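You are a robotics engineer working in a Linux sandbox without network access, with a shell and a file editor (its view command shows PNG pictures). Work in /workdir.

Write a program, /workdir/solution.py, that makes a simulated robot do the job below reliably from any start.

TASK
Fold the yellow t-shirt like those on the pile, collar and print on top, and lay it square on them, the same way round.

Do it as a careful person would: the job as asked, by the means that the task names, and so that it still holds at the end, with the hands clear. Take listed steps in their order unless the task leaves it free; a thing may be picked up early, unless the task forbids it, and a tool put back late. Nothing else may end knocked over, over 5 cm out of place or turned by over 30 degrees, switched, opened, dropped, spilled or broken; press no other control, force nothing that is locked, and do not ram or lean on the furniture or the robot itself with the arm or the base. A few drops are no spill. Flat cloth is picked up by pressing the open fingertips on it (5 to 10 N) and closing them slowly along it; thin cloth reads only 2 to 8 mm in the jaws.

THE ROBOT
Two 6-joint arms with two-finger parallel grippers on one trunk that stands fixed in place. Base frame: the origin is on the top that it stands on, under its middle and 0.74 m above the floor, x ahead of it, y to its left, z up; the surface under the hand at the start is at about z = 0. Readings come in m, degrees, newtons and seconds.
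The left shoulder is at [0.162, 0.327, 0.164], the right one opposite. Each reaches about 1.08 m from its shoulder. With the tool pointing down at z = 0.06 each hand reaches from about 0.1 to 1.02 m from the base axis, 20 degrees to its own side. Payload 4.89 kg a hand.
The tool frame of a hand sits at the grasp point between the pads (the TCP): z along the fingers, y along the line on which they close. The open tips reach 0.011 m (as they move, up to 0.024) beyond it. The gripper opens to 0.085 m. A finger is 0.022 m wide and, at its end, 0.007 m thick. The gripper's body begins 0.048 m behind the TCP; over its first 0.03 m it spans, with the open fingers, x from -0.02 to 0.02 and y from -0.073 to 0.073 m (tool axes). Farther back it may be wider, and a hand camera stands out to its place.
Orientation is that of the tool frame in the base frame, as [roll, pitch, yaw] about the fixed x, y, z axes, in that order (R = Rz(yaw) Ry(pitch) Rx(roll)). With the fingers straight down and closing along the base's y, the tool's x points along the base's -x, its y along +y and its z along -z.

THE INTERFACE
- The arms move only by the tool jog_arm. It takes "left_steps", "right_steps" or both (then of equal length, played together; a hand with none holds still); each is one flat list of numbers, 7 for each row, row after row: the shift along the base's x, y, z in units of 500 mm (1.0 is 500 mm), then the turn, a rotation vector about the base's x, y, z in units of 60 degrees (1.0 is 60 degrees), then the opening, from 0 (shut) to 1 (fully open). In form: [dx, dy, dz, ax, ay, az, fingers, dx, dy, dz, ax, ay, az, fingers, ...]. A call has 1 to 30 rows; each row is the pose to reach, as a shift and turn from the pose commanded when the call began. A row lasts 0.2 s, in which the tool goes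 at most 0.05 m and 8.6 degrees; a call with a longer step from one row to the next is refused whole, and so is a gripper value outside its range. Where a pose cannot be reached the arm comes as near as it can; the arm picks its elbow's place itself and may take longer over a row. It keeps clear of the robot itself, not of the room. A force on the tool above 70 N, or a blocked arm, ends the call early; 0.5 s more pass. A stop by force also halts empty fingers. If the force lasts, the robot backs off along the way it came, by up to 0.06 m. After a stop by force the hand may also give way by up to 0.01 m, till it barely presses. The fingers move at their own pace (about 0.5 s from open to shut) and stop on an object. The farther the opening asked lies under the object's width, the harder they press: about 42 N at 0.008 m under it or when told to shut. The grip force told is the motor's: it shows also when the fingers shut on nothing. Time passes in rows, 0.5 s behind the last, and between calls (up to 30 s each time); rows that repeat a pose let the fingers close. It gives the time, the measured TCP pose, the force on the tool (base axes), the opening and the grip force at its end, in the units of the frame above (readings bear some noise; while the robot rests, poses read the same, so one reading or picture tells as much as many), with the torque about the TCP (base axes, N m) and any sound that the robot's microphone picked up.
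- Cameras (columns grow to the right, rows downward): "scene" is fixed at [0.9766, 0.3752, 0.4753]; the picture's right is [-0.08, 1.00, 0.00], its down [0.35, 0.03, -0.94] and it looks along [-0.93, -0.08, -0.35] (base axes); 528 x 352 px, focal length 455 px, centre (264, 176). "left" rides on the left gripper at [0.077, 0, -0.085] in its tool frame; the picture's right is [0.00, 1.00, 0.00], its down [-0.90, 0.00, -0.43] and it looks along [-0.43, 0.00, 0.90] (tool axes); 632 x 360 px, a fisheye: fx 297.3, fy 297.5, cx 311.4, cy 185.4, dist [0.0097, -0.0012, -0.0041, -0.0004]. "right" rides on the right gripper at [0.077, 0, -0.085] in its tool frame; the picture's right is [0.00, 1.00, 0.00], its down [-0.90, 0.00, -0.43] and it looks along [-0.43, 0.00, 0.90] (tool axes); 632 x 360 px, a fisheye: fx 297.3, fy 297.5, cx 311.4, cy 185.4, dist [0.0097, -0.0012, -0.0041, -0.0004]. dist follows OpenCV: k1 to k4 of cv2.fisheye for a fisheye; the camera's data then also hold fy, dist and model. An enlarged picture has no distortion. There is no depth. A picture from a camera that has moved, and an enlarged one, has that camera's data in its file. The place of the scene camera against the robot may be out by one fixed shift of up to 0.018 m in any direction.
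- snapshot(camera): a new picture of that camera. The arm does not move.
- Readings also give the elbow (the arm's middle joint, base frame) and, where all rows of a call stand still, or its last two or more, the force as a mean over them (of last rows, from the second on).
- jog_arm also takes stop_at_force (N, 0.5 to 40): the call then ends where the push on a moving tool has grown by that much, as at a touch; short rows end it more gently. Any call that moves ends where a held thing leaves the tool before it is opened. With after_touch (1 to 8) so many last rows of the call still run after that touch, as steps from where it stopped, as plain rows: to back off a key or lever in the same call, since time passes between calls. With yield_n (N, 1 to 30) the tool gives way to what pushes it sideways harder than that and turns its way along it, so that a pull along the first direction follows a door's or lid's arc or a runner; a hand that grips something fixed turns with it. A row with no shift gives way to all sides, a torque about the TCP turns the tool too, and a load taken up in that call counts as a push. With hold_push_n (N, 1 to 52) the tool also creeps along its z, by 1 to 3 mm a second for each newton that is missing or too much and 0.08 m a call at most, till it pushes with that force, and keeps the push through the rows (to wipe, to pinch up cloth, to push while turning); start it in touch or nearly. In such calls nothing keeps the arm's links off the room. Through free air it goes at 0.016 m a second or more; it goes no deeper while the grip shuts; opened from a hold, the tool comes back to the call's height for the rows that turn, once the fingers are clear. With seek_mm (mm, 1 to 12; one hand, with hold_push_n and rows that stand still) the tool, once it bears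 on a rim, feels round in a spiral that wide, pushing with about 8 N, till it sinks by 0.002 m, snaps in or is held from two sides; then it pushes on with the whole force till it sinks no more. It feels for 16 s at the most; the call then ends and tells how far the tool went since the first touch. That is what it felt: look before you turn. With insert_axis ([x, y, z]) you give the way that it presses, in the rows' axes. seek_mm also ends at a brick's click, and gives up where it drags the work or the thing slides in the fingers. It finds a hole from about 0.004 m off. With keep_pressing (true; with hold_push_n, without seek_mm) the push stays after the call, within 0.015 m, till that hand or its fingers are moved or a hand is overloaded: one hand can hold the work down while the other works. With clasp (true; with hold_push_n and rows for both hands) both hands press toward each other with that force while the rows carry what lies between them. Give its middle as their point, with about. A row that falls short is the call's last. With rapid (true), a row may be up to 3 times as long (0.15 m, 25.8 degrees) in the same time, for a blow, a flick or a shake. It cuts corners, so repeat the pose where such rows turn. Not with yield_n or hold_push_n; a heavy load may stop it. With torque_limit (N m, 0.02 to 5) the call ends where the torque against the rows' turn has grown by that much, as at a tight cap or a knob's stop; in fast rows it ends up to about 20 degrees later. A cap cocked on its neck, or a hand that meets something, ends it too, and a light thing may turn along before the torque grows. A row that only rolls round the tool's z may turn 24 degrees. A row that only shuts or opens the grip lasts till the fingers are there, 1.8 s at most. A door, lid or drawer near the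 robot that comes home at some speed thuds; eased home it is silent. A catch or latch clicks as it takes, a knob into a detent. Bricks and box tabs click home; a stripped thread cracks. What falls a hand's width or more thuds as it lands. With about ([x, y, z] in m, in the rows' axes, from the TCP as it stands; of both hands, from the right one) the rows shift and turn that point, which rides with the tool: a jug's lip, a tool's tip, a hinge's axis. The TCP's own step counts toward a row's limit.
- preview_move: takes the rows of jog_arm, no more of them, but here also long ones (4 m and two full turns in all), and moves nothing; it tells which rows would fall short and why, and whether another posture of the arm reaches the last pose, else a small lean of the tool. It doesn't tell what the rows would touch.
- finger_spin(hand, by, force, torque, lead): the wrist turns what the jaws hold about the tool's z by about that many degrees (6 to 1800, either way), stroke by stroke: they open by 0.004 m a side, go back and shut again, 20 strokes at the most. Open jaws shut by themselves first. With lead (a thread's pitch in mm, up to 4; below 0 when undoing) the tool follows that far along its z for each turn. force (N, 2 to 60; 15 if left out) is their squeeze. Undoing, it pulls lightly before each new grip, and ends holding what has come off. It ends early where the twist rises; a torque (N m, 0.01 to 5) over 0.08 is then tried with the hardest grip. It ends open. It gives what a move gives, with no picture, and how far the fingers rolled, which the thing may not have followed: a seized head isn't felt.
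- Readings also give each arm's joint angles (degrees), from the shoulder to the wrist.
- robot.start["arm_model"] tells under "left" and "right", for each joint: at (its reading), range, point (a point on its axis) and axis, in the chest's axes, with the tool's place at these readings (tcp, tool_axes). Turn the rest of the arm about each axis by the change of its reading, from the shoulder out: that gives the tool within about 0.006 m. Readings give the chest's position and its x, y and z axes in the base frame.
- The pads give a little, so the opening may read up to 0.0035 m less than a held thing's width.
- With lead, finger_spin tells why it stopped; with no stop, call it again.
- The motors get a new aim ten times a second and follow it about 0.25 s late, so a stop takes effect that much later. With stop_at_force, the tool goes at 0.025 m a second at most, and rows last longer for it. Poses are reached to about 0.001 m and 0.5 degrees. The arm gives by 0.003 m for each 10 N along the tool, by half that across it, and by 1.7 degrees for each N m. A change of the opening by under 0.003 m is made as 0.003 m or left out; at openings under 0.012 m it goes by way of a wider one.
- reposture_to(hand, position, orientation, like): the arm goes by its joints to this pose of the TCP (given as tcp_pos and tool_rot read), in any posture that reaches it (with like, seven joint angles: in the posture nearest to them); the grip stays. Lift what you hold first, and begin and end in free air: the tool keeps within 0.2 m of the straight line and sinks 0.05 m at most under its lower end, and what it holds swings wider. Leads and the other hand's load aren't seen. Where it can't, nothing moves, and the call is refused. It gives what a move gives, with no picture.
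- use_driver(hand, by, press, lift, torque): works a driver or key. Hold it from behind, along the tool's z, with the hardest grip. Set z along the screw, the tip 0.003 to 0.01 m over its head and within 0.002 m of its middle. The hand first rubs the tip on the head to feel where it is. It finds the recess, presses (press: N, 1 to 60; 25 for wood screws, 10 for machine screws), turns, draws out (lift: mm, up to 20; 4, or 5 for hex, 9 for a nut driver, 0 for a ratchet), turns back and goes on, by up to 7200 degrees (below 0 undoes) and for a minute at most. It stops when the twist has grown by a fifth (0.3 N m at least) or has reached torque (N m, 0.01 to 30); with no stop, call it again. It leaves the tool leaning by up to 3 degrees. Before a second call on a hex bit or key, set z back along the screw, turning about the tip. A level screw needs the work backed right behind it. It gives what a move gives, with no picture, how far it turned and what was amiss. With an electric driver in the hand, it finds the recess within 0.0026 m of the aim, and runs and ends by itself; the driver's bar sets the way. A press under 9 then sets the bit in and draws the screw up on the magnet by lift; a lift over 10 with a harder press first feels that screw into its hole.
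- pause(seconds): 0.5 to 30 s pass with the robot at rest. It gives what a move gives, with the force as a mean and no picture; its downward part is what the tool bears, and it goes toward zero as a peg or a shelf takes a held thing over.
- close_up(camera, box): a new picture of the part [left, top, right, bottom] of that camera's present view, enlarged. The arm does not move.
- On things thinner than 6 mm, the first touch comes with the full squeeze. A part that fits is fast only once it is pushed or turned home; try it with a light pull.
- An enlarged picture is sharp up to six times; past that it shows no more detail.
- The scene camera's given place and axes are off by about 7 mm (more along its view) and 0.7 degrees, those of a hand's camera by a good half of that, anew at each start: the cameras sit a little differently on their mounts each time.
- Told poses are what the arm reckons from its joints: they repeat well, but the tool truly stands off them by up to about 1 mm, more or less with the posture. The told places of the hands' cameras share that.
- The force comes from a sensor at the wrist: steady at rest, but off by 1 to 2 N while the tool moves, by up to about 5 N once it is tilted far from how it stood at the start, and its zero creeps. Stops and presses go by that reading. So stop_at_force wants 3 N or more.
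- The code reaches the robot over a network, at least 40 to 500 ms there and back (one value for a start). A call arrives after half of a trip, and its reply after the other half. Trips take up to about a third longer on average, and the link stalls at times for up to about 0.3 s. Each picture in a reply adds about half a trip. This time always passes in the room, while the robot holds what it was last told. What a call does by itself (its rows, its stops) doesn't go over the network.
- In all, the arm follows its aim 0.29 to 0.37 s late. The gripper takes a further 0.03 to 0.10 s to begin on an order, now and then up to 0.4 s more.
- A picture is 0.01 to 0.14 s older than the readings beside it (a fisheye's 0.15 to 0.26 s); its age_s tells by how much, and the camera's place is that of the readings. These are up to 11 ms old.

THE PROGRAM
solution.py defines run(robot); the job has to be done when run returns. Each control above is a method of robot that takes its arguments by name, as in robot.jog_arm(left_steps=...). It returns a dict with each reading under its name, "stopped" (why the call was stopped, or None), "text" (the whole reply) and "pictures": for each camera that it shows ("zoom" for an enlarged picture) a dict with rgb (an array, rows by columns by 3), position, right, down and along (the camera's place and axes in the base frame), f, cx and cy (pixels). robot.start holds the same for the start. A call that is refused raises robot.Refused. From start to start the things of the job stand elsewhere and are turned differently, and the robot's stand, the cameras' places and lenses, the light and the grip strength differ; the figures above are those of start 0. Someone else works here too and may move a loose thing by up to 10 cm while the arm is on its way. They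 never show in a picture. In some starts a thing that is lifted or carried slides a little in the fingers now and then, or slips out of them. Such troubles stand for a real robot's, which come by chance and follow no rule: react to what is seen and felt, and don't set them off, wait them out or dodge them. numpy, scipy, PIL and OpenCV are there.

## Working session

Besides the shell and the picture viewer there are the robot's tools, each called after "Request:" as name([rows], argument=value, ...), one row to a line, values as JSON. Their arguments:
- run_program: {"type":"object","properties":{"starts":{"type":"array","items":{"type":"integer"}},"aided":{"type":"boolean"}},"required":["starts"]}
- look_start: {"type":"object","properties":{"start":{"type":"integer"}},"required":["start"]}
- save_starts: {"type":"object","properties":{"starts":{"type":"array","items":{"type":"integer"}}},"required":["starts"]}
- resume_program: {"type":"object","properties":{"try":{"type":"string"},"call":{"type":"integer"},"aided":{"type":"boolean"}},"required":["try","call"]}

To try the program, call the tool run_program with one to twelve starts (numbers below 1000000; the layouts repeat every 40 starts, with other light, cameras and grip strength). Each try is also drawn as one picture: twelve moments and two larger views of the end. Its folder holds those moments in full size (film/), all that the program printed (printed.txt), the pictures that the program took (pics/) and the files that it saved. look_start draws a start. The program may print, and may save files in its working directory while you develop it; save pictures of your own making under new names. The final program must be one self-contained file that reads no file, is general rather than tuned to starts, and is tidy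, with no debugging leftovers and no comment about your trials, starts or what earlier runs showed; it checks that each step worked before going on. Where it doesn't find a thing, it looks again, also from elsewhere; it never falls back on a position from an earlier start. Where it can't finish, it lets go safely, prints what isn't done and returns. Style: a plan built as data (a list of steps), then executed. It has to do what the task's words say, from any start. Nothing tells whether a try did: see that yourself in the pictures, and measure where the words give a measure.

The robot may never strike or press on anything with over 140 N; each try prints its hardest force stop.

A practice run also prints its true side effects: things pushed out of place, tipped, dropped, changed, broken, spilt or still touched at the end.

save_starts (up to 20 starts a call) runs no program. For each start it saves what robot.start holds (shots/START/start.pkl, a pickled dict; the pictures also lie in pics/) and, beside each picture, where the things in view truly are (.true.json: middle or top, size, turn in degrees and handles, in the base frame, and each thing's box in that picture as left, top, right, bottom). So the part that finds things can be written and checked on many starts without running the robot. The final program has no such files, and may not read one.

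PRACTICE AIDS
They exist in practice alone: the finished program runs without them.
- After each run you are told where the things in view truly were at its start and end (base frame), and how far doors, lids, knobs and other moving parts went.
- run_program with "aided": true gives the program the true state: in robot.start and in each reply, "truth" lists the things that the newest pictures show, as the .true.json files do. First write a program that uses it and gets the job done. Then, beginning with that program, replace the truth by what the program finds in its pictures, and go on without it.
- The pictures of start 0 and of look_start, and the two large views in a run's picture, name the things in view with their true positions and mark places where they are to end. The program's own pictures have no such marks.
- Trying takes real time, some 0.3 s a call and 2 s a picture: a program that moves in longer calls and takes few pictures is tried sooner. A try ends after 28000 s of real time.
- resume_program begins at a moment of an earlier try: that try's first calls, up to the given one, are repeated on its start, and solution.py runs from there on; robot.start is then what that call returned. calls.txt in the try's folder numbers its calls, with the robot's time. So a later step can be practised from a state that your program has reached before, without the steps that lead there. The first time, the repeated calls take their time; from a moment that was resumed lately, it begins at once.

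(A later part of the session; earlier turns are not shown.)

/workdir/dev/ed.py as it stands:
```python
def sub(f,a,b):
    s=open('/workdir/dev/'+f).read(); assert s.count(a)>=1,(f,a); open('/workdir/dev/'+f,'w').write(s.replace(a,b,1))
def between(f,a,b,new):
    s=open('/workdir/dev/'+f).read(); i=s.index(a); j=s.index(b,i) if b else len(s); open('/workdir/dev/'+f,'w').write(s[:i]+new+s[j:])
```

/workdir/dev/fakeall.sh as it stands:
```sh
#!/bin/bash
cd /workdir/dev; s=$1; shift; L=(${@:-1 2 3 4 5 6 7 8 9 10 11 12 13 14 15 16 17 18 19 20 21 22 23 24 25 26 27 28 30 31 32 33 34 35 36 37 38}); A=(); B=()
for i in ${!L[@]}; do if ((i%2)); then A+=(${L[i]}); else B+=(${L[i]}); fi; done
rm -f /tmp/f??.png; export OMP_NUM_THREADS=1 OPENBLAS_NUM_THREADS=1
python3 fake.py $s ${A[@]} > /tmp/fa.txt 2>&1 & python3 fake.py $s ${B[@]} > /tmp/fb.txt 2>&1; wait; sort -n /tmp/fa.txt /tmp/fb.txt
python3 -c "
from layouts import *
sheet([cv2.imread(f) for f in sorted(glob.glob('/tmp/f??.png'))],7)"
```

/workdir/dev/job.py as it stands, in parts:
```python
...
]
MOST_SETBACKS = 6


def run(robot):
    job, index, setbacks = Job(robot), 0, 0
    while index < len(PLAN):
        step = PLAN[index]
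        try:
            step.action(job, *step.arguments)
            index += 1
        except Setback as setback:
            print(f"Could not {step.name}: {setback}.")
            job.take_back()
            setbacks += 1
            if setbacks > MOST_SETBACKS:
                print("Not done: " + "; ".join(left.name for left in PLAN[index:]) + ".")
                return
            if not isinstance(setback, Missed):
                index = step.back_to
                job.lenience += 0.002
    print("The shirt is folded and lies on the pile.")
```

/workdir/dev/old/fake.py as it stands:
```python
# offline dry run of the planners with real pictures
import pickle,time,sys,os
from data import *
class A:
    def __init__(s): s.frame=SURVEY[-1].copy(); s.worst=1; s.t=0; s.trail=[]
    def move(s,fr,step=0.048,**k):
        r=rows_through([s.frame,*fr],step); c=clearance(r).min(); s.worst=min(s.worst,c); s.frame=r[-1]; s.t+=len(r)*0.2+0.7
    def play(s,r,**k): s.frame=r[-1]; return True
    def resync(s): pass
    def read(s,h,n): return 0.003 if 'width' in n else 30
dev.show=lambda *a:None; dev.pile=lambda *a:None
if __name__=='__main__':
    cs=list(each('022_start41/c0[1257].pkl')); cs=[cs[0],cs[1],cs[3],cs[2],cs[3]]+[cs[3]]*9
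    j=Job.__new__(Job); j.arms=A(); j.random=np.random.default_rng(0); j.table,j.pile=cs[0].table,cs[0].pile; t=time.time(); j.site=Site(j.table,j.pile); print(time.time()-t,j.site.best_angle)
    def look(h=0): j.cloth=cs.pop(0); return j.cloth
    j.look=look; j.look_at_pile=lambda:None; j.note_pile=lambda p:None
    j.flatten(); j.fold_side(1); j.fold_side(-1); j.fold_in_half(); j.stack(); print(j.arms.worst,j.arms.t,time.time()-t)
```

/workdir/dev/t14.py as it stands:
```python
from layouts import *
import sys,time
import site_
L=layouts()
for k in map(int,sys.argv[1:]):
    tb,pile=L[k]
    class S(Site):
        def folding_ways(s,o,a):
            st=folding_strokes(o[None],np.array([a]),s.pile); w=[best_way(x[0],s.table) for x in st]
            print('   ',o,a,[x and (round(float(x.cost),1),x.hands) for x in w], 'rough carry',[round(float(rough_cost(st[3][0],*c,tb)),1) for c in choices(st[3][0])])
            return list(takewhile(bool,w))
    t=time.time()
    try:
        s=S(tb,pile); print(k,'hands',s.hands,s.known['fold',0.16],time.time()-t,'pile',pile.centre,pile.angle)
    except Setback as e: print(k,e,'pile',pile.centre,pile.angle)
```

```bash
cd /workdir/dev; export OMP_NUM_THREADS=1; time python3 t14.py 2 23 30
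```

```text
    [0.38 0.41] -127.5 [(0.2, (0, 1)), (0.7, (0, 1)), (0.7, (0, 1)), (5.2, (0, 1))] rough carry [8.0, 8.0, 1.4, 7.8, 9.8, 7.4, 9.8, 9.0]
    [0.155 0.245] -75.0 [(0.1, (0, 1)), (0.7, (0, 1)), None, (1.0, (1, 0))] rough carry [1.6, 7.9, 1.4, 7.8, 1.5, 1.6, 9.0, 9.0]
2 hands (1, 0) (array([[0.38, 0.41]]), array([-127.5]), array([14.879])) 23.29882287979126 pile [0.425 0.148] 143.32632915152072
    [0.185 0.2  ] -75.0 [(0.0, (0, 1)), (0.1, (0, 1)), (1.9, (0, 1)), (1.2, (1, 0))] rough carry [8.4, 1.5, 8.4, 1.3, 9.8, 9.8, 2.2, 2.2]
    [0.155 0.23 ] -67.5 [(0.1, (0, 1)), (0.1, (0, 1)), (2.3, (0, 1)), (1.2, (1, 0))] rough carry [8.0, 1.5, 8.0, 1.3, 9.2, 9.2, 2.2, 2.2]
    [0.185 0.215] -67.5 [(0.1, (0, 1)), (0.1, (0, 1)), (1.7, (0, 1)), (1.2, (1, 0))] rough carry [7.4, 1.5, 7.4, 1.3, 8.4, 8.4, 2.2, 2.2]
    [0.2  0.23] -75.0 [(0.1, (0, 1)), (0.1, (0, 1)), None, (1.2, (1, 0))] rough carry [8.7, 1.5, 8.7, 1.3, 10.0, 10.0, 2.2, 2.2]
    [0.185 0.17 ] -60.0 [(0.1, (0, 1)), None, (0.7, (1, 0)), (1.2, (1, 0))] rough carry [5.7, 1.5, 5.7, 1.3, 6.3, 6.3, 2.2, 2.2]
    [0.17 0.23] -75.0 [(0.1, (0, 1)), (0.2, (0, 1)), (2.6, (0, 1)), (1.3, (1, 0))] rough carry [9.0, 1.5, 9.0, 1.3, 10.6, 10.6, 2.2, 2.2]
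23 hands (1, 0) (array([[0.185, 0.215],
       [0.185, 0.2  ],
       [0.155, 0.23 ],
       [0.17 , 0.23 ]]), array([-67.5, -75. , -67.5, -75. ]), array([6.803, 6.485, 6.908, 7.634])) 39.443939208984375 pile [0.48  0.168] 158.39540968649197
    [0.17  0.215] -75.0 [(0.1, (0, 1)), (0.1, (0, 1)), (2.2, (0, 1)), (1.1, (1, 0))] rough carry [2.3, 6.8, 2.2, 6.7, 2.0, 2.0, 8.2, 8.2]
    [0.2   0.245] -82.5 [(0.1, (0, 1)), None, None, (1.2, (1, 0))] rough carry [2.3, 6.8, 2.2, 6.7, 2.0, 2.0, 8.2, 8.2]
    [0.425 0.425] -127.5 [(0.1, (0, 1)), None, (0.3, (0, 1)), (3.0, (0, 1))] rough carry [8.9, 8.9, 2.2, 6.7, 9.2, 7.1, 9.2, 8.2]
    [0.365 0.425] -120.0 [(0.1, (0, 1)), None, (0.3, (0, 1)), (4.6, (0, 1))] rough carry [6.8, 6.8, 2.2, 6.7, 9.9, 7.9, 9.9, 8.2]
    [0.2  0.23] -75.0 [(0.1, (0, 1)), (0.1, (0, 1)), None, (1.0, (1, 0))] rough carry [2.3, 6.8, 2.2, 6.7, 2.0, 2.0, 8.2, 8.2]
30 hands (1, 0) (array([[0.17 , 0.215]]), array([-75.]), array([6.776])) 48.67400002479553 pile [0.47  0.146] 136.5037865367978
real	1m52.139s
user	1m48.370s
sys	0m1.939s
```

```bash
cd /workdir/dev; time bash fakeall.sh 1 $(seq 0 39)
```

```text
Still running in the background as job /tmp/bash_jobs.1000/397f3f9a0aca (pid 8971).
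```

```bash
cat /tmp/bash_jobs.1000/397f3f9a0aca/stdout /tmp/bash_jobs.1000/397f3f9a0aca/stderr
```

```text
0 ok unrF-8 ope105 unt0 fol-90 least 1.0 room 0.014 over 0.053 t 143 cpu 10/26 lay [0.8, 0.8, 0.4, 3.6] fold [0.0, 0.0, 0.6, 0.4]
1 ok unrF-15 unr-38 ope-15 unt98 folF-8 least 0.8 room 0.005 over 0.060 t 159 cpu 10/50 lay [1.0, 0.7, 1.5, 2.0, 1.2] fold [0.0, 0.0, 0.1, 0.3]
2 there is no room on the table to fold the shirt
3 ok unrF-15 opeF-15 unt98 fol-15 least 1.8 room 0.008 over 0.036 t 143 cpu 15/32 lay [1.2, 1.3, 1.2, 2.2] fold [0.0, 0.3, 0.2, 0.3]
4 ok unrF-15 ope-8 untF-82 fol8 least 0.4 room 0.007 over 0.062 t 135 cpu 8/26 lay [0.9, 1.4, 1.6, 1.4] fold [0.0, 0.0, 0.3, 0.2]
5 ok unr-15 ope-180 untF150 fol-15 least 0.6 room 0.006 over 0.047 t 140 cpu 9/25 lay [0.8, 1.1, 1.0, 1.0] fold [0.0, 0.3, 0.1, 0.1]
6 ok unr158 unr30 ope165 untF158 fol-22 least 1.3 room -0.003 over 0.045 t 166 cpu 16/50 lay [1.5, 1.3, 1.1, 1.2, 1.9] fold [0.0, 0.4, 0.0, 0.2]
7 ok unr158 ope38 unt158 fol-30 least 1.3 room 0.009 over 0.039 t 141 cpu 12/31 lay [0.8, 1.1, 0.5, 2.5] fold [0.0, 0.1, 0.0, 0.8]
8 ok unr158 ope-22 unt150 fol-22 least 0.4 room 0.012 over 0.039 t 139 cpu 8/25 lay [0.9, 0.7, 0.6, 1.3] fold [0.0, 0.2, 0.1, 0.1]
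9 ok unr-180 ope-180 untF-180 tur82 fol-172 least 1.3 room 0.012 over 0.030 t 155 cpu 14/37 lay [1.2, 2.3, 3.6, 0.8, 2.0] fold [0.0, 0.4, 0.1, 0.8]
10 ok unr-15 ope-180 untF142 fol-15 least 0.6 room 0.013 over 0.049 t 142 cpu 12/29 lay [0.8, 1.2, 0.9, 1.1] fold [0.0, 0.3, 0.1, 0.1]
11 ok unr158 ope-180 untF-180 fol8 least 0.4 room 0.012 over 0.047 t 138 cpu 9/27 lay [0.7, 0.8, 0.7, 1.5] fold [0.0, 0.0, 0.2, 0.1]
12 ok unrF-15 opeF-15 unt-180 fol-22 least 1.7 room 0.010 over 0.032 t 134 cpu 11/30 lay [1.6, 1.3, 1.3, 2.2] fold [0.0, 0.2, 0.4, 0.4]
13 ok unrF-15 opeF-22 unt98 folF-22 least 0.8 room 0.008 over 0.053 t 143 cpu 11/28 lay [1.3, 2.4, 2.5, 1.3] fold [0.0, 0.3, 0.1, 0.1]
14 ok unr-15 ope-15 untF8 tur-105 fol-15 least 0.7 room 0.004 over 0.040 t 165 cpu 12/33 lay [1.0, 1.5, 3.8, 0.6, 1.4] fold [0.0, 0.3, 0.1, 0.1]
15 ok unr172 ope165 untF150 fol-8 least 0.9 room 0.012 over 0.041 t 139 cpu 9/27 lay [1.0, 1.1, 1.0, 1.5] fold [0.0, 0.0, 0.4, 0.3]
16 ok unrF-15 ope-15 unt105 folF-15 least 1.0 room 0.005 over 0.067 t 141 cpu 11/29 lay [1.4, 1.5, 2.7, 1.5] fold [0.0, 0.4, 0.1, 0.3]
17 ok unr158 ope150 untF-180 fol-15 least 0.4 room 0.015 over 0.036 t 137 cpu 10/28 lay [0.9, 0.8, 0.8, 1.4] fold [0.0, 0.1, 0.1, 0.3]
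18 ok unrF-15 ope-15 unt98 folF-15 least 1.3 room 0.005 over 0.031 t 143 cpu 12/29 lay [1.3, 1.5, 2.4, 1.7] fold [0.0, 0.3, 0.3, 0.3]
19 ok unr142 ope135 unt135 fol-15 least 2.1 room 0.006 over 0.204 t 144 cpu 22/44 lay [1.3, 2.3, 0.9, 3.2] fold [0.0, 0.3, 0.2, 1.0]
20 ok unr-180 ope-180 untF-180 fol-22 least 1.1 room 0.006 over 0.101 t 138 cpu 10/30 lay [1.7, 1.4, 1.2, 1.6] fold [0.0, 0.4, 0.1, 0.2]
21 ok unr-45 ope-105 unt-120 fol-8 least 1.7 room 0.009 over 0.030 t 147 cpu 18/37 lay [2.5, 1.4, 1.3, 4.9] fold [0.1, 0.0, 0.5, 0.3]
22 ok unr-22 unrF-180 unr172 opeF-22 untF-30 folF-30 least 3.4 room 0.003 over 0.045 t 188 cpu 47/81 lay [4.9, 4.6, 3.9, 2.2, 2.1, 6.5] fold [0.0, 1.6, 0.5, 0.1]
23 ok unr-52 ope128 unt-120 tur150 fol-75 fol-75 least 6.5 room 0.005 over 0.154 t 197 cpu 38/80 lay [7.7, 7.0, 4.9, 1.5, 11.9, 11.9] fold [0.1, 0.1, 1.7, 1.2]
24 ok unrF0 unr-180 opeF-30 untF0 fol-90 least 1.8 room 0.013 over 0.026 t 157 cpu 10/32 lay [2.5, 1.4, 2.0, 0.0, 4.5] fold [0.2, 0.0, 0.1, 0.4]
25 ok unrF-15 ope-180 unt8 tur-105 fol-15 least 0.8 room 0.007 over 0.044 t 159 cpu 10/29 lay [1.1, 2.2, 3.4, 0.6, 1.3] fold [0.0, 0.3, 0.2, 0.1]
26 ok unr158 ope165 untF158 fol-22 least 1.1 room 0.014 over 0.074 t 139 cpu 10/28 lay [1.0, 1.1, 1.2, 2.1] fold [0.0, 0.2, 0.0, 0.3]
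27 ok unr-97 unr-15 unr-180 ope-22 untF-8 tur-105 fol-22 least 2.1 room 0.009 over 0.048 t 208 cpu 9/36 lay [2.9, 1.5, 1.6, 0.8, 0.2, 0.4, 2.9] fold [0.0, 0.4, 0.6, 0.3]
28 ok unr165 ope-8 untF-8 tur-90 fol-8 least 1.9 room 0.003 over 0.027 t 161 cpu 27/46 lay [3.4, 2.7, 4.4, 1.0, 2.8] fold [0.0, 0.4, 0.5, 0.1]
29 ok unrF0 unr-180 opeF-22 untF-8 folF-22 least 2.6 room 0.007 over 0.060 t 162 cpu 10/31 lay [2.8, 1.4, 1.5, 1.0, 3.2] fold [0.0, 0.3, 0.6, 0.4]
30 ok unr-38 ope-75 unt112 unr-38 unr-38 unr-52 unr38 ope-60 unt112 tur150 fol-75 least 6.8 room -0.011 over 0.247 t 312 cpu 27/113 lay [8.4, 8.5, 5.7, 5.5, 5.3, 7.5, 7.6, 7.4, 5.3, 1.5, 12.1] fold [0.1, 0.1, 1.8, 1.2]
31 ok unr-15 ope105 untF150 fol-22 least 1.1 room 0.006 over 0.006 t 146 cpu 13/31 lay [1.1, 1.5, 1.5, 1.6] fold [0.0, 0.5, 0.2, 0.2]
32 ok unrF-15 unr-30 unr165 ope-180 untF-180 fol-15 least 0.8 room 0.008 over 0.119 t 178 cpu 11/43 lay [1.0, 1.5, 1.0, 1.2, 1.1, 1.3] fold [0.0, 0.4, 0.1, 0.2]
33 ok unrF-8 ope-8 unt-90 fol45 least 0.9 room 0.003 over 0.091 t 144 cpu 17/37 lay [0.8, 1.4, 0.8, 3.2] fold [0.0, 0.1, 0.7, 0.1]
34 ok unrF-15 ope-180 unt-8 tur-105 fol-15 least 0.8 room 0.004 over 0.045 t 159 cpu 8/27 lay [1.1, 2.2, 3.0, 0.6, 1.3] fold [0.0, 0.3, 0.2, 0.1]
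35 ok unr-15 unr52 ope-180 unt-8 tur-105 fol-22 least 0.6 room -0.011 over 0.029 t 186 cpu 8/41 lay [0.8, 1.0, 2.1, 3.0, 0.6, 1.4] fold [0.0, 0.3, 0.1, 0.1]
36 ok unr-180 ope-22 unt172 fol-8 least 0.9 room 0.014 over 0.031 t 139 cpu 13/30 lay [1.1, 0.7, 0.9, 1.5] fold [0.0, 0.2, 0.2, 0.3]
37 ok unr158 ope105 unt165 fol-30 least 0.4 room 0.006 over 0.040 t 140 cpu 8/25 lay [0.7, 1.4, 0.5, 1.3] fold [0.0, 0.0, 0.1, 0.2]
38 ok unrF-15 unr52 ope-8 untF-8 tur-180 fol-98 least 1.4 room -0.010 over 0.029 t 179 cpu 12/43 lay [0.9, 1.0, 0.5, 0.4, 0.1, 6.1] fold [0.0, 0.0, 0.6, 0.3]
39 ok unr-180 ope165 untF-180 fol0 least 1.4 room 0.013 over 0.041 t 137 cpu 9/26 lay [2.1, 1.6, 1.5, 2.3] fold [0.0, 0.4, 0.3, 0.1]

real	12m45.708s
user	21m48.773s
sys	1m13.937s
```

View /workdir/dev/v.png

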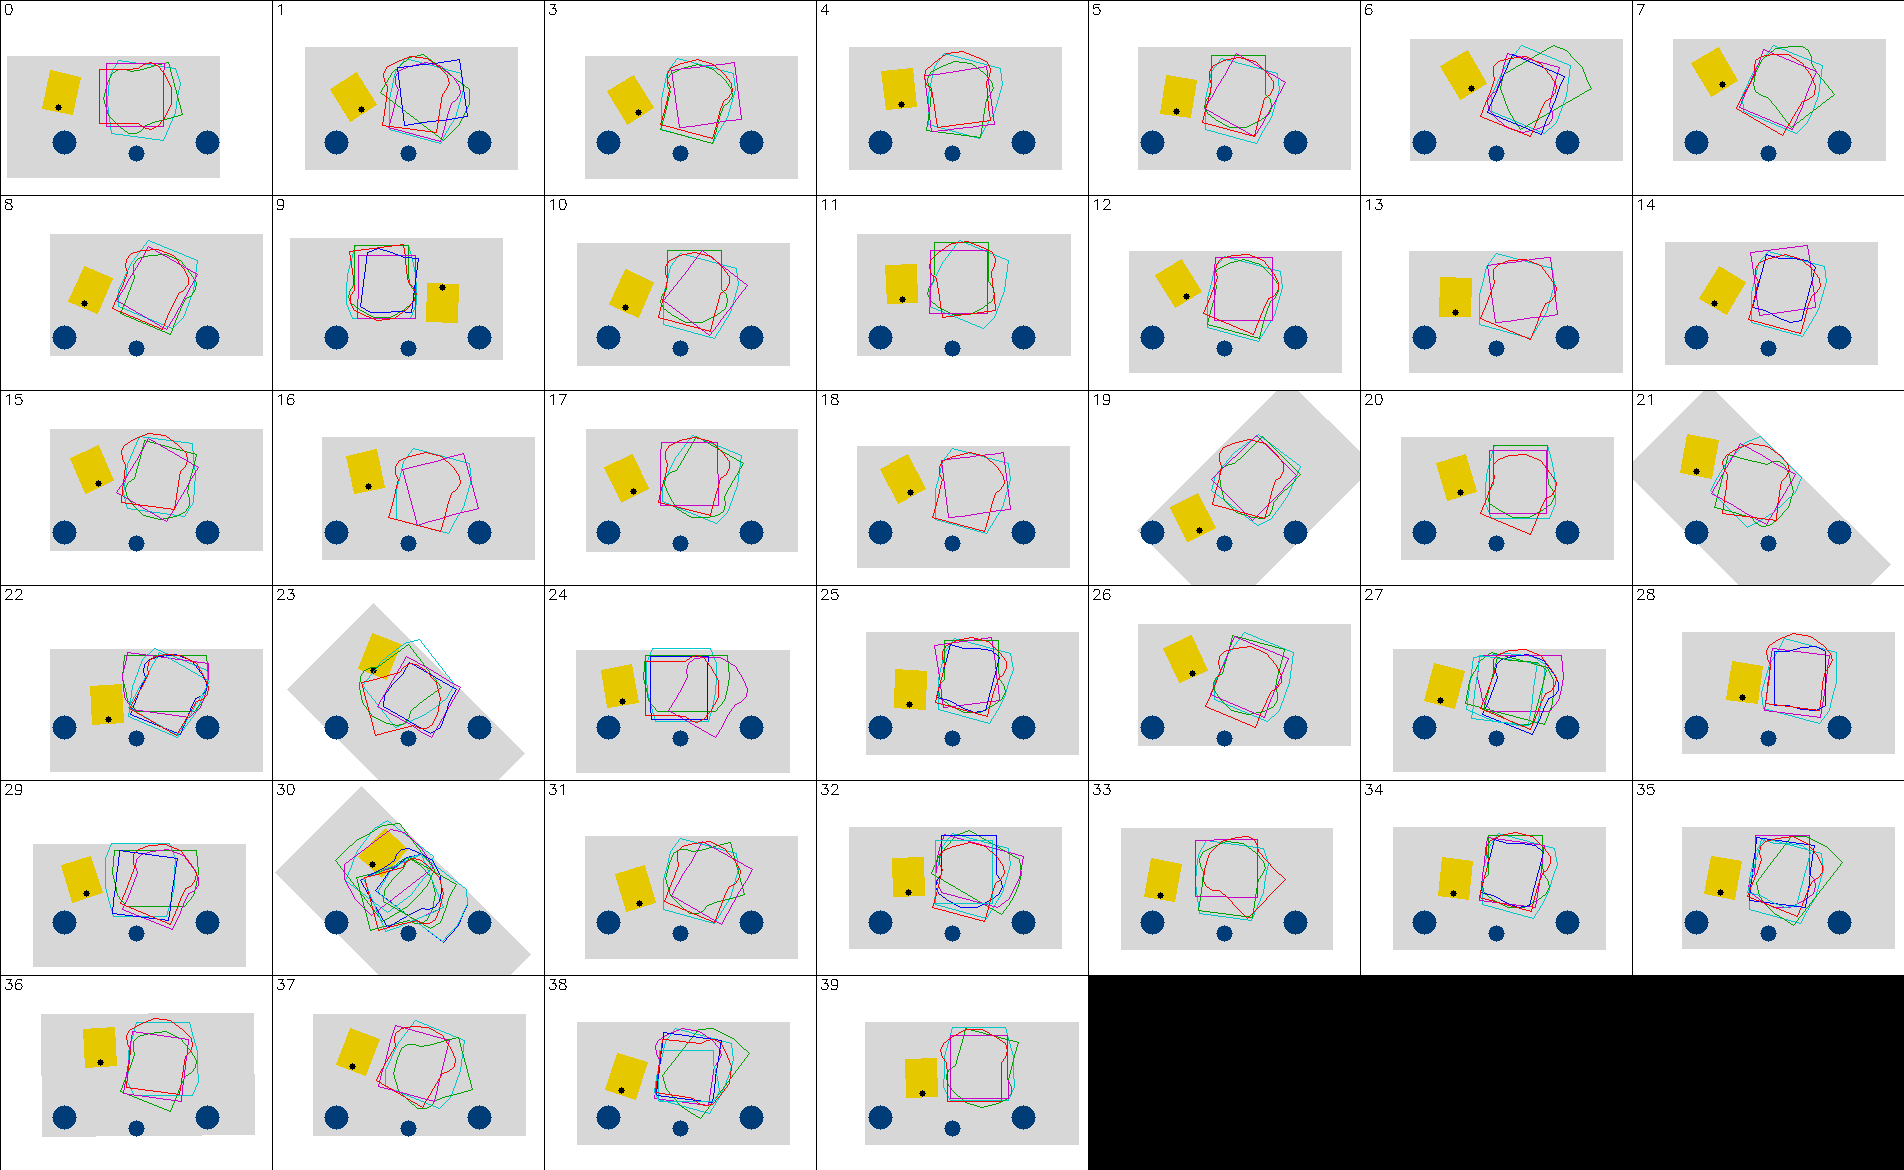

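```bash
cd /workdir/dev; python3 - <<'E'
from ed import *
sub('job.py','MOST_SETBACKS = 6\n','MOST_SETBACKS, MOST_SECONDS = 6, 600\n')
sub('job.py','if setbacks > MOST_SETBACKS:','if setbacks > MOST_SETBACKS or job.arms.reply["time_s"] > MOST_SECONDS:')
E
python3 build.py; cd ..; python3 -c "import solution" && grep -n "dev\b\|DEV" solution.py; python3 -m pyflakes solution.py 2>&1 | head
```

```text
1509 lines
python3.13: No module named pyflakes
```

Request:
run_program(starts=[600,601,603,604,605,606,607,608,610,611,612,613])

```text
start 600: the program ran to its end; ended at 226 s after 89 calls; force stops 0; side effects: none; picture: runs/037_start600/film.png
truly, at the start (base frame, m): yellow painting t-shirt middle [0.287, 0.199, 0.026], its own corners (two of the hem, then the upper outer ends) [[0.268, 0.201, 0.001], [0.316, 0.155, 0.001], [0.347, 0.127, 0.005], [0.203, 0.252, 0.001]], the middle of its top edge [0.319, 0.089, 0.001], 24% lying open; folded yellow t-shirt middle [0.354, 0.438, 0.031], turned 78.0 degrees; folded yellow t-shirt middle [0.358, 0.449, 0.01], turned 75.0 degrees
truly, at the end (base frame, m): yellow painting t-shirt middle [0.369, 0.438, 0.056], its own corners (two of the hem, then the upper outer ends) [[0.287, 0.414, 0.046], [0.302, 0.496, 0.045], [0.361, 0.49, 0.052], [0.345, 0.428, 0.046]], the middle of its top edge [0.247, 0.465, 0.043], 28% lying open
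The shirt is folded and lies on the pile.

start 601: the program ran to its end; ended at 265 s after 98 calls; force stops 0; side effects: none; picture: runs/037_start601/film.png
truly, at the start (base frame, m): yellow painting t-shirt middle [0.43, 0.046, 0.026], its own corners (two of the hem, then the upper outer ends) [[0.412, 0.041, 0.001], [0.474, 0.016, 0.001], [0.514, 0.001, 0.005], [0.333, 0.064, 0.001]], the middle of its top edge [0.501, -0.044, 0.001], 24% lying open; folded yellow t-shirt middle [0.329, 0.319, 0.031], turned 122.0 degrees; folded yellow t-shirt middle [0.327, 0.331, 0.01], turned 119.0 degrees
truly, at the end (base frame, m): yellow painting t-shirt middle [0.336, 0.322, 0.059], its own corners (two of the hem, then the upper outer ends) [[0.293, 0.212, 0.048], [0.251, 0.337, 0.051], [0.31, 0.32, 0.056], [0.343, 0.291, 0.057]], the middle of its top edge [0.233, 0.264, 0.043], 28% lying open
Could not fold its right side in: a pinch took no cloth.
The shirt is folded and lies on the pile.

start 603: the program ran to its end; ended at 208 s after 89 calls; force stops 0; side effects: none; picture: runs/037_start603/film.png
truly, at the start (base frame, m): yellow painting t-shirt middle [0.335, -0.006, 0.026], its own corners (two of the hem, then the upper outer ends) [[0.317, -0.001, 0.001], [0.354, -0.056, 0.001], [0.379, -0.091, 0.005], [0.264, 0.063, 0.001]], the middle of its top edge [0.343, -0.121, 0.001], 24% lying open; folded yellow t-shirt middle [0.313, 0.291, 0.031], turned 122.0 degrees; folded yellow t-shirt middle [0.311, 0.302, 0.01], turned 119.0 degrees
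truly, at the end (base frame, m): yellow painting t-shirt middle [0.323, 0.301, 0.057], its own corners (two of the hem, then the upper outer ends) [[0.293, 0.221, 0.046], [0.225, 0.332, 0.043], [0.281, 0.28, 0.052], [0.331, 0.267, 0.051]], the middle of its top edge [0.221, 0.236, 0.044], 29% lying open
The shirt is folded and lies on the pile.

start 604: the program ran to its end; ended at 619 s after 243 calls; force stops 0; side effects: none; picture: runs/037_start604/film.png
truly, at the start (base frame, m): yellow painting t-shirt middle [0.406, 0.05, 0.026], its own corners (two of the hem, then the upper outer ends) [[0.387, 0.047, 0.001], [0.444, 0.013, 0.001], [0.481, -0.009, 0.005], [0.313, 0.083, 0.001]], the middle of its top edge [0.461, -0.051, 0.001], 24% lying open; folded yellow t-shirt middle [0.374, 0.312, 0.031], turned 94.0 degrees; folded yellow t-shirt middle [0.372, 0.318, 0.01], turned 91.0 degrees
truly, at the end (base frame, m): yellow painting t-shirt middle [0.389, 0.315, 0.057], its own corners (two of the hem, then the upper outer ends) [[0.307, 0.277, 0.046], [0.325, 0.346, 0.046], [0.362, 0.365, 0.055], [0.372, 0.283, 0.05]], the middle of its top edge [0.264, 0.292, 0.047], 28% lying open
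Could not check that it lies square: the shirt lies past the pile's edge.
The shirt is folded and lies on the pile.

start 605: the program ran to its end; ended at 250 s after 91 calls; force stops 0; side effects: none; picture: runs/037_start605/film.png
truly, at the start (base frame, m): yellow painting t-shirt middle [0.386, -0.103, 0.026], its own corners (two of the hem, then the upper outer ends) [[0.368, -0.107, 0.001], [0.428, -0.136, 0.001], [0.467, -0.153, 0.005], [0.29, -0.08, 0.001]], the middle of its top edge [0.452, -0.197, 0.001], 24% lying open; folded yellow t-shirt middle [0.329, 0.267, 0.031], turned 82.0 degrees; folded yellow t-shirt middle [0.332, 0.281, 0.01], turned 79.0 degrees
truly, at the end (base frame, m): yellow painting t-shirt middle [0.347, 0.271, 0.058], its own corners (two of the hem, then the upper outer ends) [[0.27, 0.259, 0.048], [0.294, 0.332, 0.046], [0.337, 0.306, 0.051], [0.333, 0.274, 0.047]], the middle of its top edge [0.225, 0.295, 0.043], 28% lying open
The shirt is folded and lies on the pile.

start 606: the program ran to its end; ended at 255 s after 104 calls; force stops 0; side effects: none; picture: runs/037_start606/film.png
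truly, at the start (base frame, m): yellow painting t-shirt middle [0.41, -0.099, 0.026], its own corners (two of the hem, then the upper outer ends) [[0.391, -0.099, 0.001], [0.444, -0.14, 0.001], [0.478, -0.165, 0.005], [0.321, -0.056, 0.001]], the middle of its top edge [0.454, -0.205, 0.001], 24% lying open; folded yellow t-shirt middle [0.455, 0.191, 0.031], turned 120.0 degrees; folded yellow t-shirt middle [0.453, 0.202, 0.01], turned 118.0 degrees
truly, at the end (base frame, m): yellow painting t-shirt middle [0.46, 0.195, 0.057], its own corners (two of the hem, then the upper outer ends) [[0.41, 0.135, 0.048], [0.37, 0.191, 0.048], [0.41, 0.202, 0.058], [0.458, 0.173, 0.05]], the middle of its top edge [0.359, 0.127, 0.042], 28% lying open
The shirt is folded and lies on the pile.

start 607: the program ran to its end; ended at 254 s after 91 calls; force stops 0; side effects: none; picture: runs/037_start607/film.png
truly, at the start (base frame, m): yellow painting t-shirt middle [0.474, -0.008, 0.026], its own corners (two of the hem, then the upper outer ends) [[0.456, -0.001, 0.001], [0.49, -0.059, 0.001], [0.512, -0.094, 0.005], [0.407, 0.065, 0.001]], the middle of its top edge [0.475, -0.123, 0.001], 24% lying open; folded yellow t-shirt middle [0.477, 0.311, 0.031], turned 121.0 degrees; folded yellow t-shirt middle [0.475, 0.322, 0.01], turned 118.0 degrees
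truly, at the end (base frame, m): yellow painting t-shirt middle [0.489, 0.318, 0.056], its own corners (two of the hem, then the upper outer ends) [[0.446, 0.241, 0.047], [0.411, 0.323, 0.046], [0.421, 0.325, 0.048], [0.489, 0.286, 0.05]], the middle of its top edge [0.387, 0.235, 0.042], 29% lying open
The shirt is folded and lies on the pile.

start 608: the program ran to its end; ended at 249 s after 100 calls; force stops 0; side effects: none; picture: runs/037_start608/film.png
truly, at the start (base frame, m): yellow painting t-shirt middle [0.379, -0.089, 0.026], its own corners (two of the hem, then the upper outer ends) [[0.361, -0.093, 0.001], [0.42, -0.123, 0.001], [0.458, -0.142, 0.005], [0.284, -0.064, 0.001]], the middle of its top edge [0.442, -0.186, 0.001], 24% lying open; folded yellow t-shirt middle [0.339, 0.265, 0.031], turned 65.0 degrees; folded yellow t-shirt middle [0.345, 0.267, 0.01], turned 62.0 degrees
truly, at the end (base frame, m): yellow painting t-shirt middle [0.356, 0.259, 0.058], its own corners (two of the hem, then the upper outer ends) [[0.272, 0.266, 0.048], [0.288, 0.313, 0.051], [0.35, 0.287, 0.059], [0.348, 0.257, 0.052]], the middle of its top edge [0.257, 0.322, 0.044], 27% lying open
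Could not fold its right side in: a pinch took no cloth.
The shirt is folded and lies on the pile.

start 610: the program ran to its end; ended at 510 s after 193 calls; force stops 0; side effects: none; picture: runs/037_start610/film.png
truly, at the start (base frame, m): yellow painting t-shirt middle [0.395, -0.026, 0.026], its own corners (two of the hem, then the upper outer ends) [[0.377, -0.022, 0.001], [0.419, -0.074, 0.001], [0.447, -0.106, 0.005], [0.319, 0.036, 0.001]], the middle of its top edge [0.414, -0.14, 0.001], 24% lying open; folded yellow t-shirt middle [0.321, 0.283, 0.031], turned 66.0 degrees; folded yellow t-shirt middle [0.327, 0.285, 0.01], turned 63.0 degrees
truly, at the end (base frame, m): yellow painting t-shirt middle [0.338, 0.28, 0.057], its own corners (two of the hem, then the upper outer ends) [[0.261, 0.273, 0.047], [0.273, 0.373, 0.049], [0.336, 0.335, 0.051], [0.298, 0.246, 0.053]], the middle of its top edge [0.234, 0.33, 0.045], 28% lying open
Could not check that it lies square: the shirt lies past the pile's edge.
The shirt is folded and lies on the pile.

start 611: the program ran to its end; ended at 224 s after 93 calls; force stops 0; side effects: none; picture: runs/037_start611/film.png
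truly, at the start (base frame, m): yellow painting t-shirt middle [0.483, -0.071, 0.026], its own corners (two of the hem, then the upper outer ends) [[0.464, -0.069, 0.001], [0.512, -0.116, 0.001], [0.542, -0.146, 0.005], [0.4, -0.017, 0.001]], the middle of its top edge [0.513, -0.182, 0.001], 24% lying open; folded yellow t-shirt middle [0.376, 0.296, 0.031], turned 92.0 degrees; folded yellow t-shirt middle [0.377, 0.304, 0.01], turned 89.0 degrees
truly, at the end (base frame, m): yellow painting t-shirt middle [0.385, 0.295, 0.058], its own corners (two of the hem, then the upper outer ends) [[0.312, 0.259, 0.044], [0.312, 0.323, 0.045], [0.352, 0.339, 0.068], [0.366, 0.267, 0.054]], the middle of its top edge [0.268, 0.291, 0.043], 27% lying open
The shirt is folded and lies on the pile.

start 612: the program ran to its end; ended at 252 s after 97 calls; force stops 0; side effects: none; picture: runs/037_start612/film.png
truly, at the start (base frame, m): yellow painting t-shirt middle [0.347, 0.001, 0.026], its own corners (two of the hem, then the upper outer ends) [[0.328, 0.0, 0.001], [0.382, -0.04, 0.001], [0.416, -0.064, 0.005], [0.258, 0.043, 0.001]], the middle of its top edge [0.392, -0.105, 0.001], 24% lying open; folded yellow t-shirt middle [0.38, 0.265, 0.031], turned 123.0 degrees; folded yellow t-shirt middle [0.377, 0.276, 0.01], turned 120.0 degrees
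truly, at the end (base frame, m): yellow painting t-shirt middle [0.397, 0.27, 0.056], its own corners (two of the hem, then the upper outer ends) [[0.348, 0.189, 0.049], [0.306, 0.257, 0.047], [0.369, 0.299, 0.054], [0.404, 0.252, 0.051]], the middle of its top edge [0.311, 0.197, 0.043], 28% lying open
The shirt is folded and lies on the pile.

start 613: the program ran to its end; ended at 246 s after 101 calls; force stops 0; side effects: none; picture: runs/037_start613/film.png
truly, at the start (base frame, m): yellow painting t-shirt middle [0.335, -0.089, 0.026], its own corners (two of the hem, then the upper outer ends) [[0.317, -0.095, 0.001], [0.38, -0.118, 0.001], [0.42, -0.133, 0.005], [0.238, -0.073, 0.001]], the middle of its top edge [0.408, -0.178, 0.001], 24% lying open; folded yellow t-shirt middle [0.293, 0.238, 0.031], turned 88.0 degrees; folded yellow t-shirt middle [0.294, 0.249, 0.01], turned 86.0 degrees
truly, at the end (base frame, m): yellow painting t-shirt middle [0.315, 0.242, 0.057], its own corners (two of the hem, then the upper outer ends) [[0.221, 0.192, 0.044], [0.245, 0.282, 0.049], [0.291, 0.287, 0.05], [0.327, 0.246, 0.055]], the middle of its top edge [0.203, 0.242, 0.044], 26% lying open
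The shirt is folded and lies on the pile.
```

```bash
cd /workdir; cp solution.py dev/old/solution_037.py; ls runs/037_start600 runs/037_start600/film runs/037_start600/pics | head -80; cat dev/mont.py
```

```text
runs/037_start600:
calls.txt
film
film.png
pics
printed.txt
solution.py

runs/037_start600/film:
00_0s.png
01_13s.png
02_45s.png
03_58s.png
04_78s.png
05_93s.png
06_112s.png
07_125s.png
08_152s.png
09_170s.png
10_207s.png
11_226s.png

runs/037_start600/pics:
000_left.json
000_left.png
000_right.json
000_right.png
000_scene.json
000_scene.png
002_left.json
002_left.png
003_right.json
003_right.png
005_left.json
005_left.png
006_right.json
006_right.png
009_left.json
009_left.png
010_right.json
010_right.png
013_left.json
013_left.png
014_zoom.json
014_zoom.png
029_right.json
029_right.png
030_zoom.json
030_zoom.png
044_right.json
044_right.png
045_zoom.json
045_zoom.png
058_left.json
058_left.png
059_zoom.json
059_zoom.png
071_right.json
071_right.png
072_zoom.json
072_zoom.png
080_left.json
080_left.png
081_zoom.json
081_zoom.png
088_right.json
088_right.png
089_zoom.json
089_zoom.png
099_left.json
099_left.png
100_zoom.json
100_zoom.png
103_left.json
103_left.png
104_zoom.json
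104_zoom.png
114_left.json
114_left.png
115_zoom.json
import sys,glob,cv2,numpy as np,os
cols,w=int(sys.argv[1]),int(sys.argv[2]); ims=[]
for pat in sys.argv[3:]:
    for f in sorted(glob.glob(pat)):
        im=cv2.imread(f); s=w/im.shape[1]; im=cv2.resize(im,None,fx=s,fy=s,interpolation=cv2.INTER_AREA if s<1 else cv2.INTER_CUBIC)[:, :w]
        im=np.pad(im,((0,0),(0,w-im.shape[1]),(0,0)))
        cv2.putText(im,f.replace('runs/','').replace('start','').replace('.png','').replace('.jpg','')[-28:],(3,12),0,0.4,(0,255,255),1); ims.append(im)
rows=[]
for i in range(0,len(ims),cols):
    r=ims[i:i+cols]; h=max(m.shape[0] for m in r); r=[np.pad(m,((0,h-m.shape[0]),(0,0),(0,0))) for m in r]
    r=np.hstack(r); rows.append(np.pad(r,((0,0),(0,w*cols-r.shape[1]),(0,0))))
if os.path.exists('/workdir/dev/v.png'): os.remove('/workdir/dev/v.png')
cv2.imwrite('/workdir/dev/v.png',np.vstack(rows))
```

View /workdir/runs/037_start600/film.png

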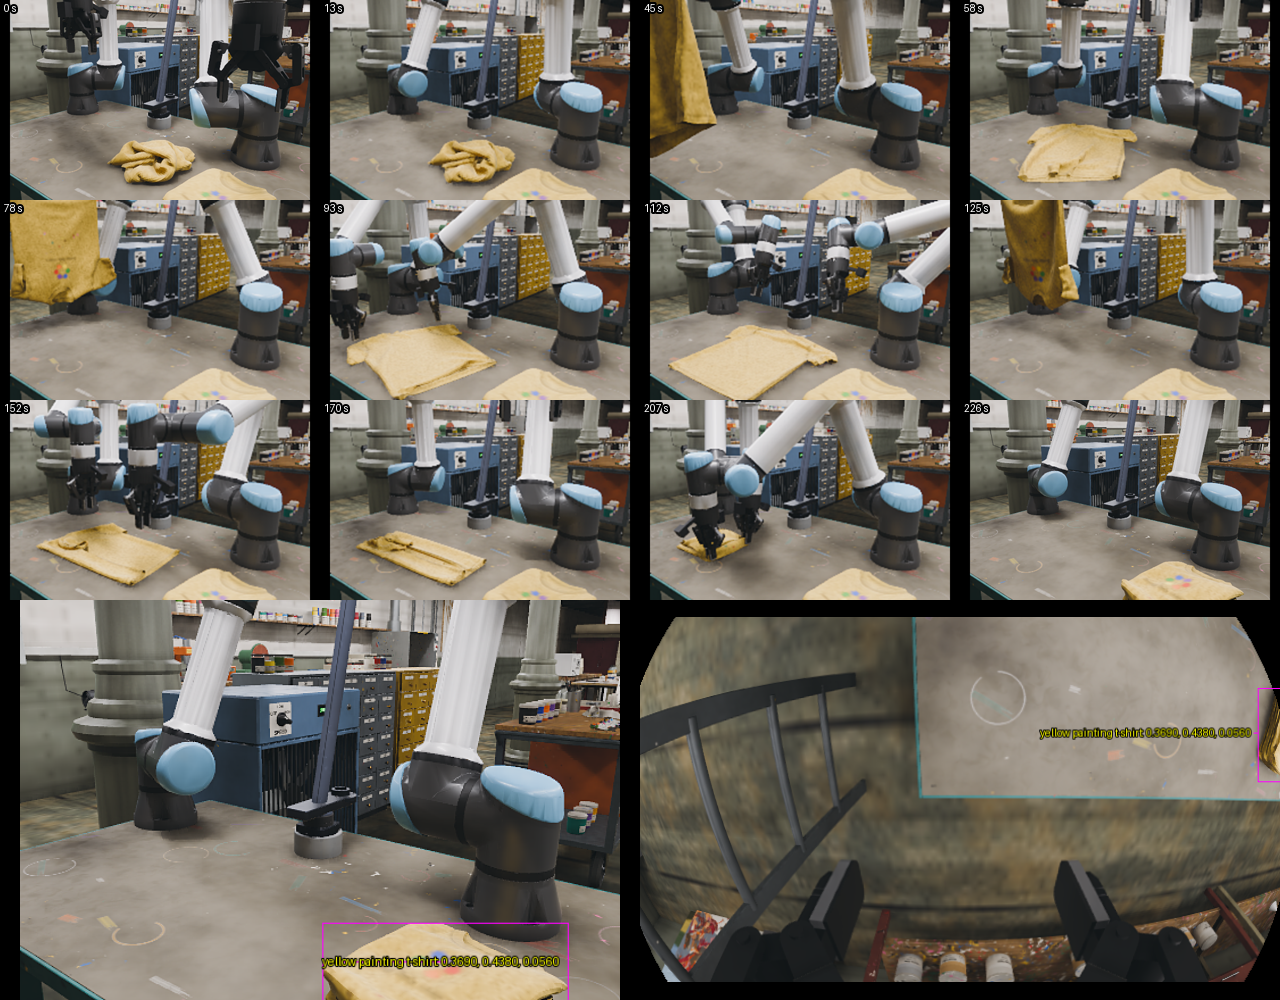

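```bash
cd /workdir; cat > dev/lastzoom.py <<'E'
# lastzoom.py RUN [cols width]: the last enlarged picture of each try
import sys,glob,subprocess
fs=[sorted(glob.glob(d+'/pics/*_zoom.png'))[-1] for d in sorted(glob.glob(f'runs/{sys.argv[1]}_start*'))]
subprocess.run(['python3','dev/mont.py',*(sys.argv[2:] or ['4','480']),*fs])
E
python3 dev/lastzoom.py 037; ls runs/037_start604/pics | grep zoom.png | tr '\n' ' '; echo; ls runs/037_start610/pics | grep zoom.png | tr '\n' ' '; cat runs/037_start604/pics/014_zoom.json | head -50
```

```text
014_zoom.png 029_zoom.png 043_zoom.png 062_zoom.png 074_zoom.png 084_zoom.png 094_zoom.png 104_zoom.png 107_zoom.png 118_zoom.png 133_zoom.png 146_zoom.png 158_zoom.png 171_zoom.png 182_zoom.png 195_zoom.png 201_zoom.png 213_zoom.png 224_zoom.png 236_zoom.png 247_zoom.png 256_zoom.png 265_zoom.png 274_zoom.png 277_zoom.png 286_zoom.png 
014_zoom.png 030_zoom.png 044_zoom.png 058_zoom.png 075_zoom.png 086_zoom.png 096_zoom.png 106_zoom.png 109_zoom.png 119_zoom.png 133_zoom.png 145_zoom.png 159_zoom.png 171_zoom.png 184_zoom.png 195_zoom.png 204_zoom.png 213_zoom.png 222_zoom.png 225_zoom.png 234_zoom.png {"position": [0.3806, -0.0013, 0.6259], "right": [0.9538, -0.3005, -0.0029], "down": [-0.2987, -0.9491, 0.0993], "along": [-0.0326, -0.0938, -0.9951], "f": 1008.2, "cx": 297.6, "cy": 522.3, "age_s": 0.228}
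```

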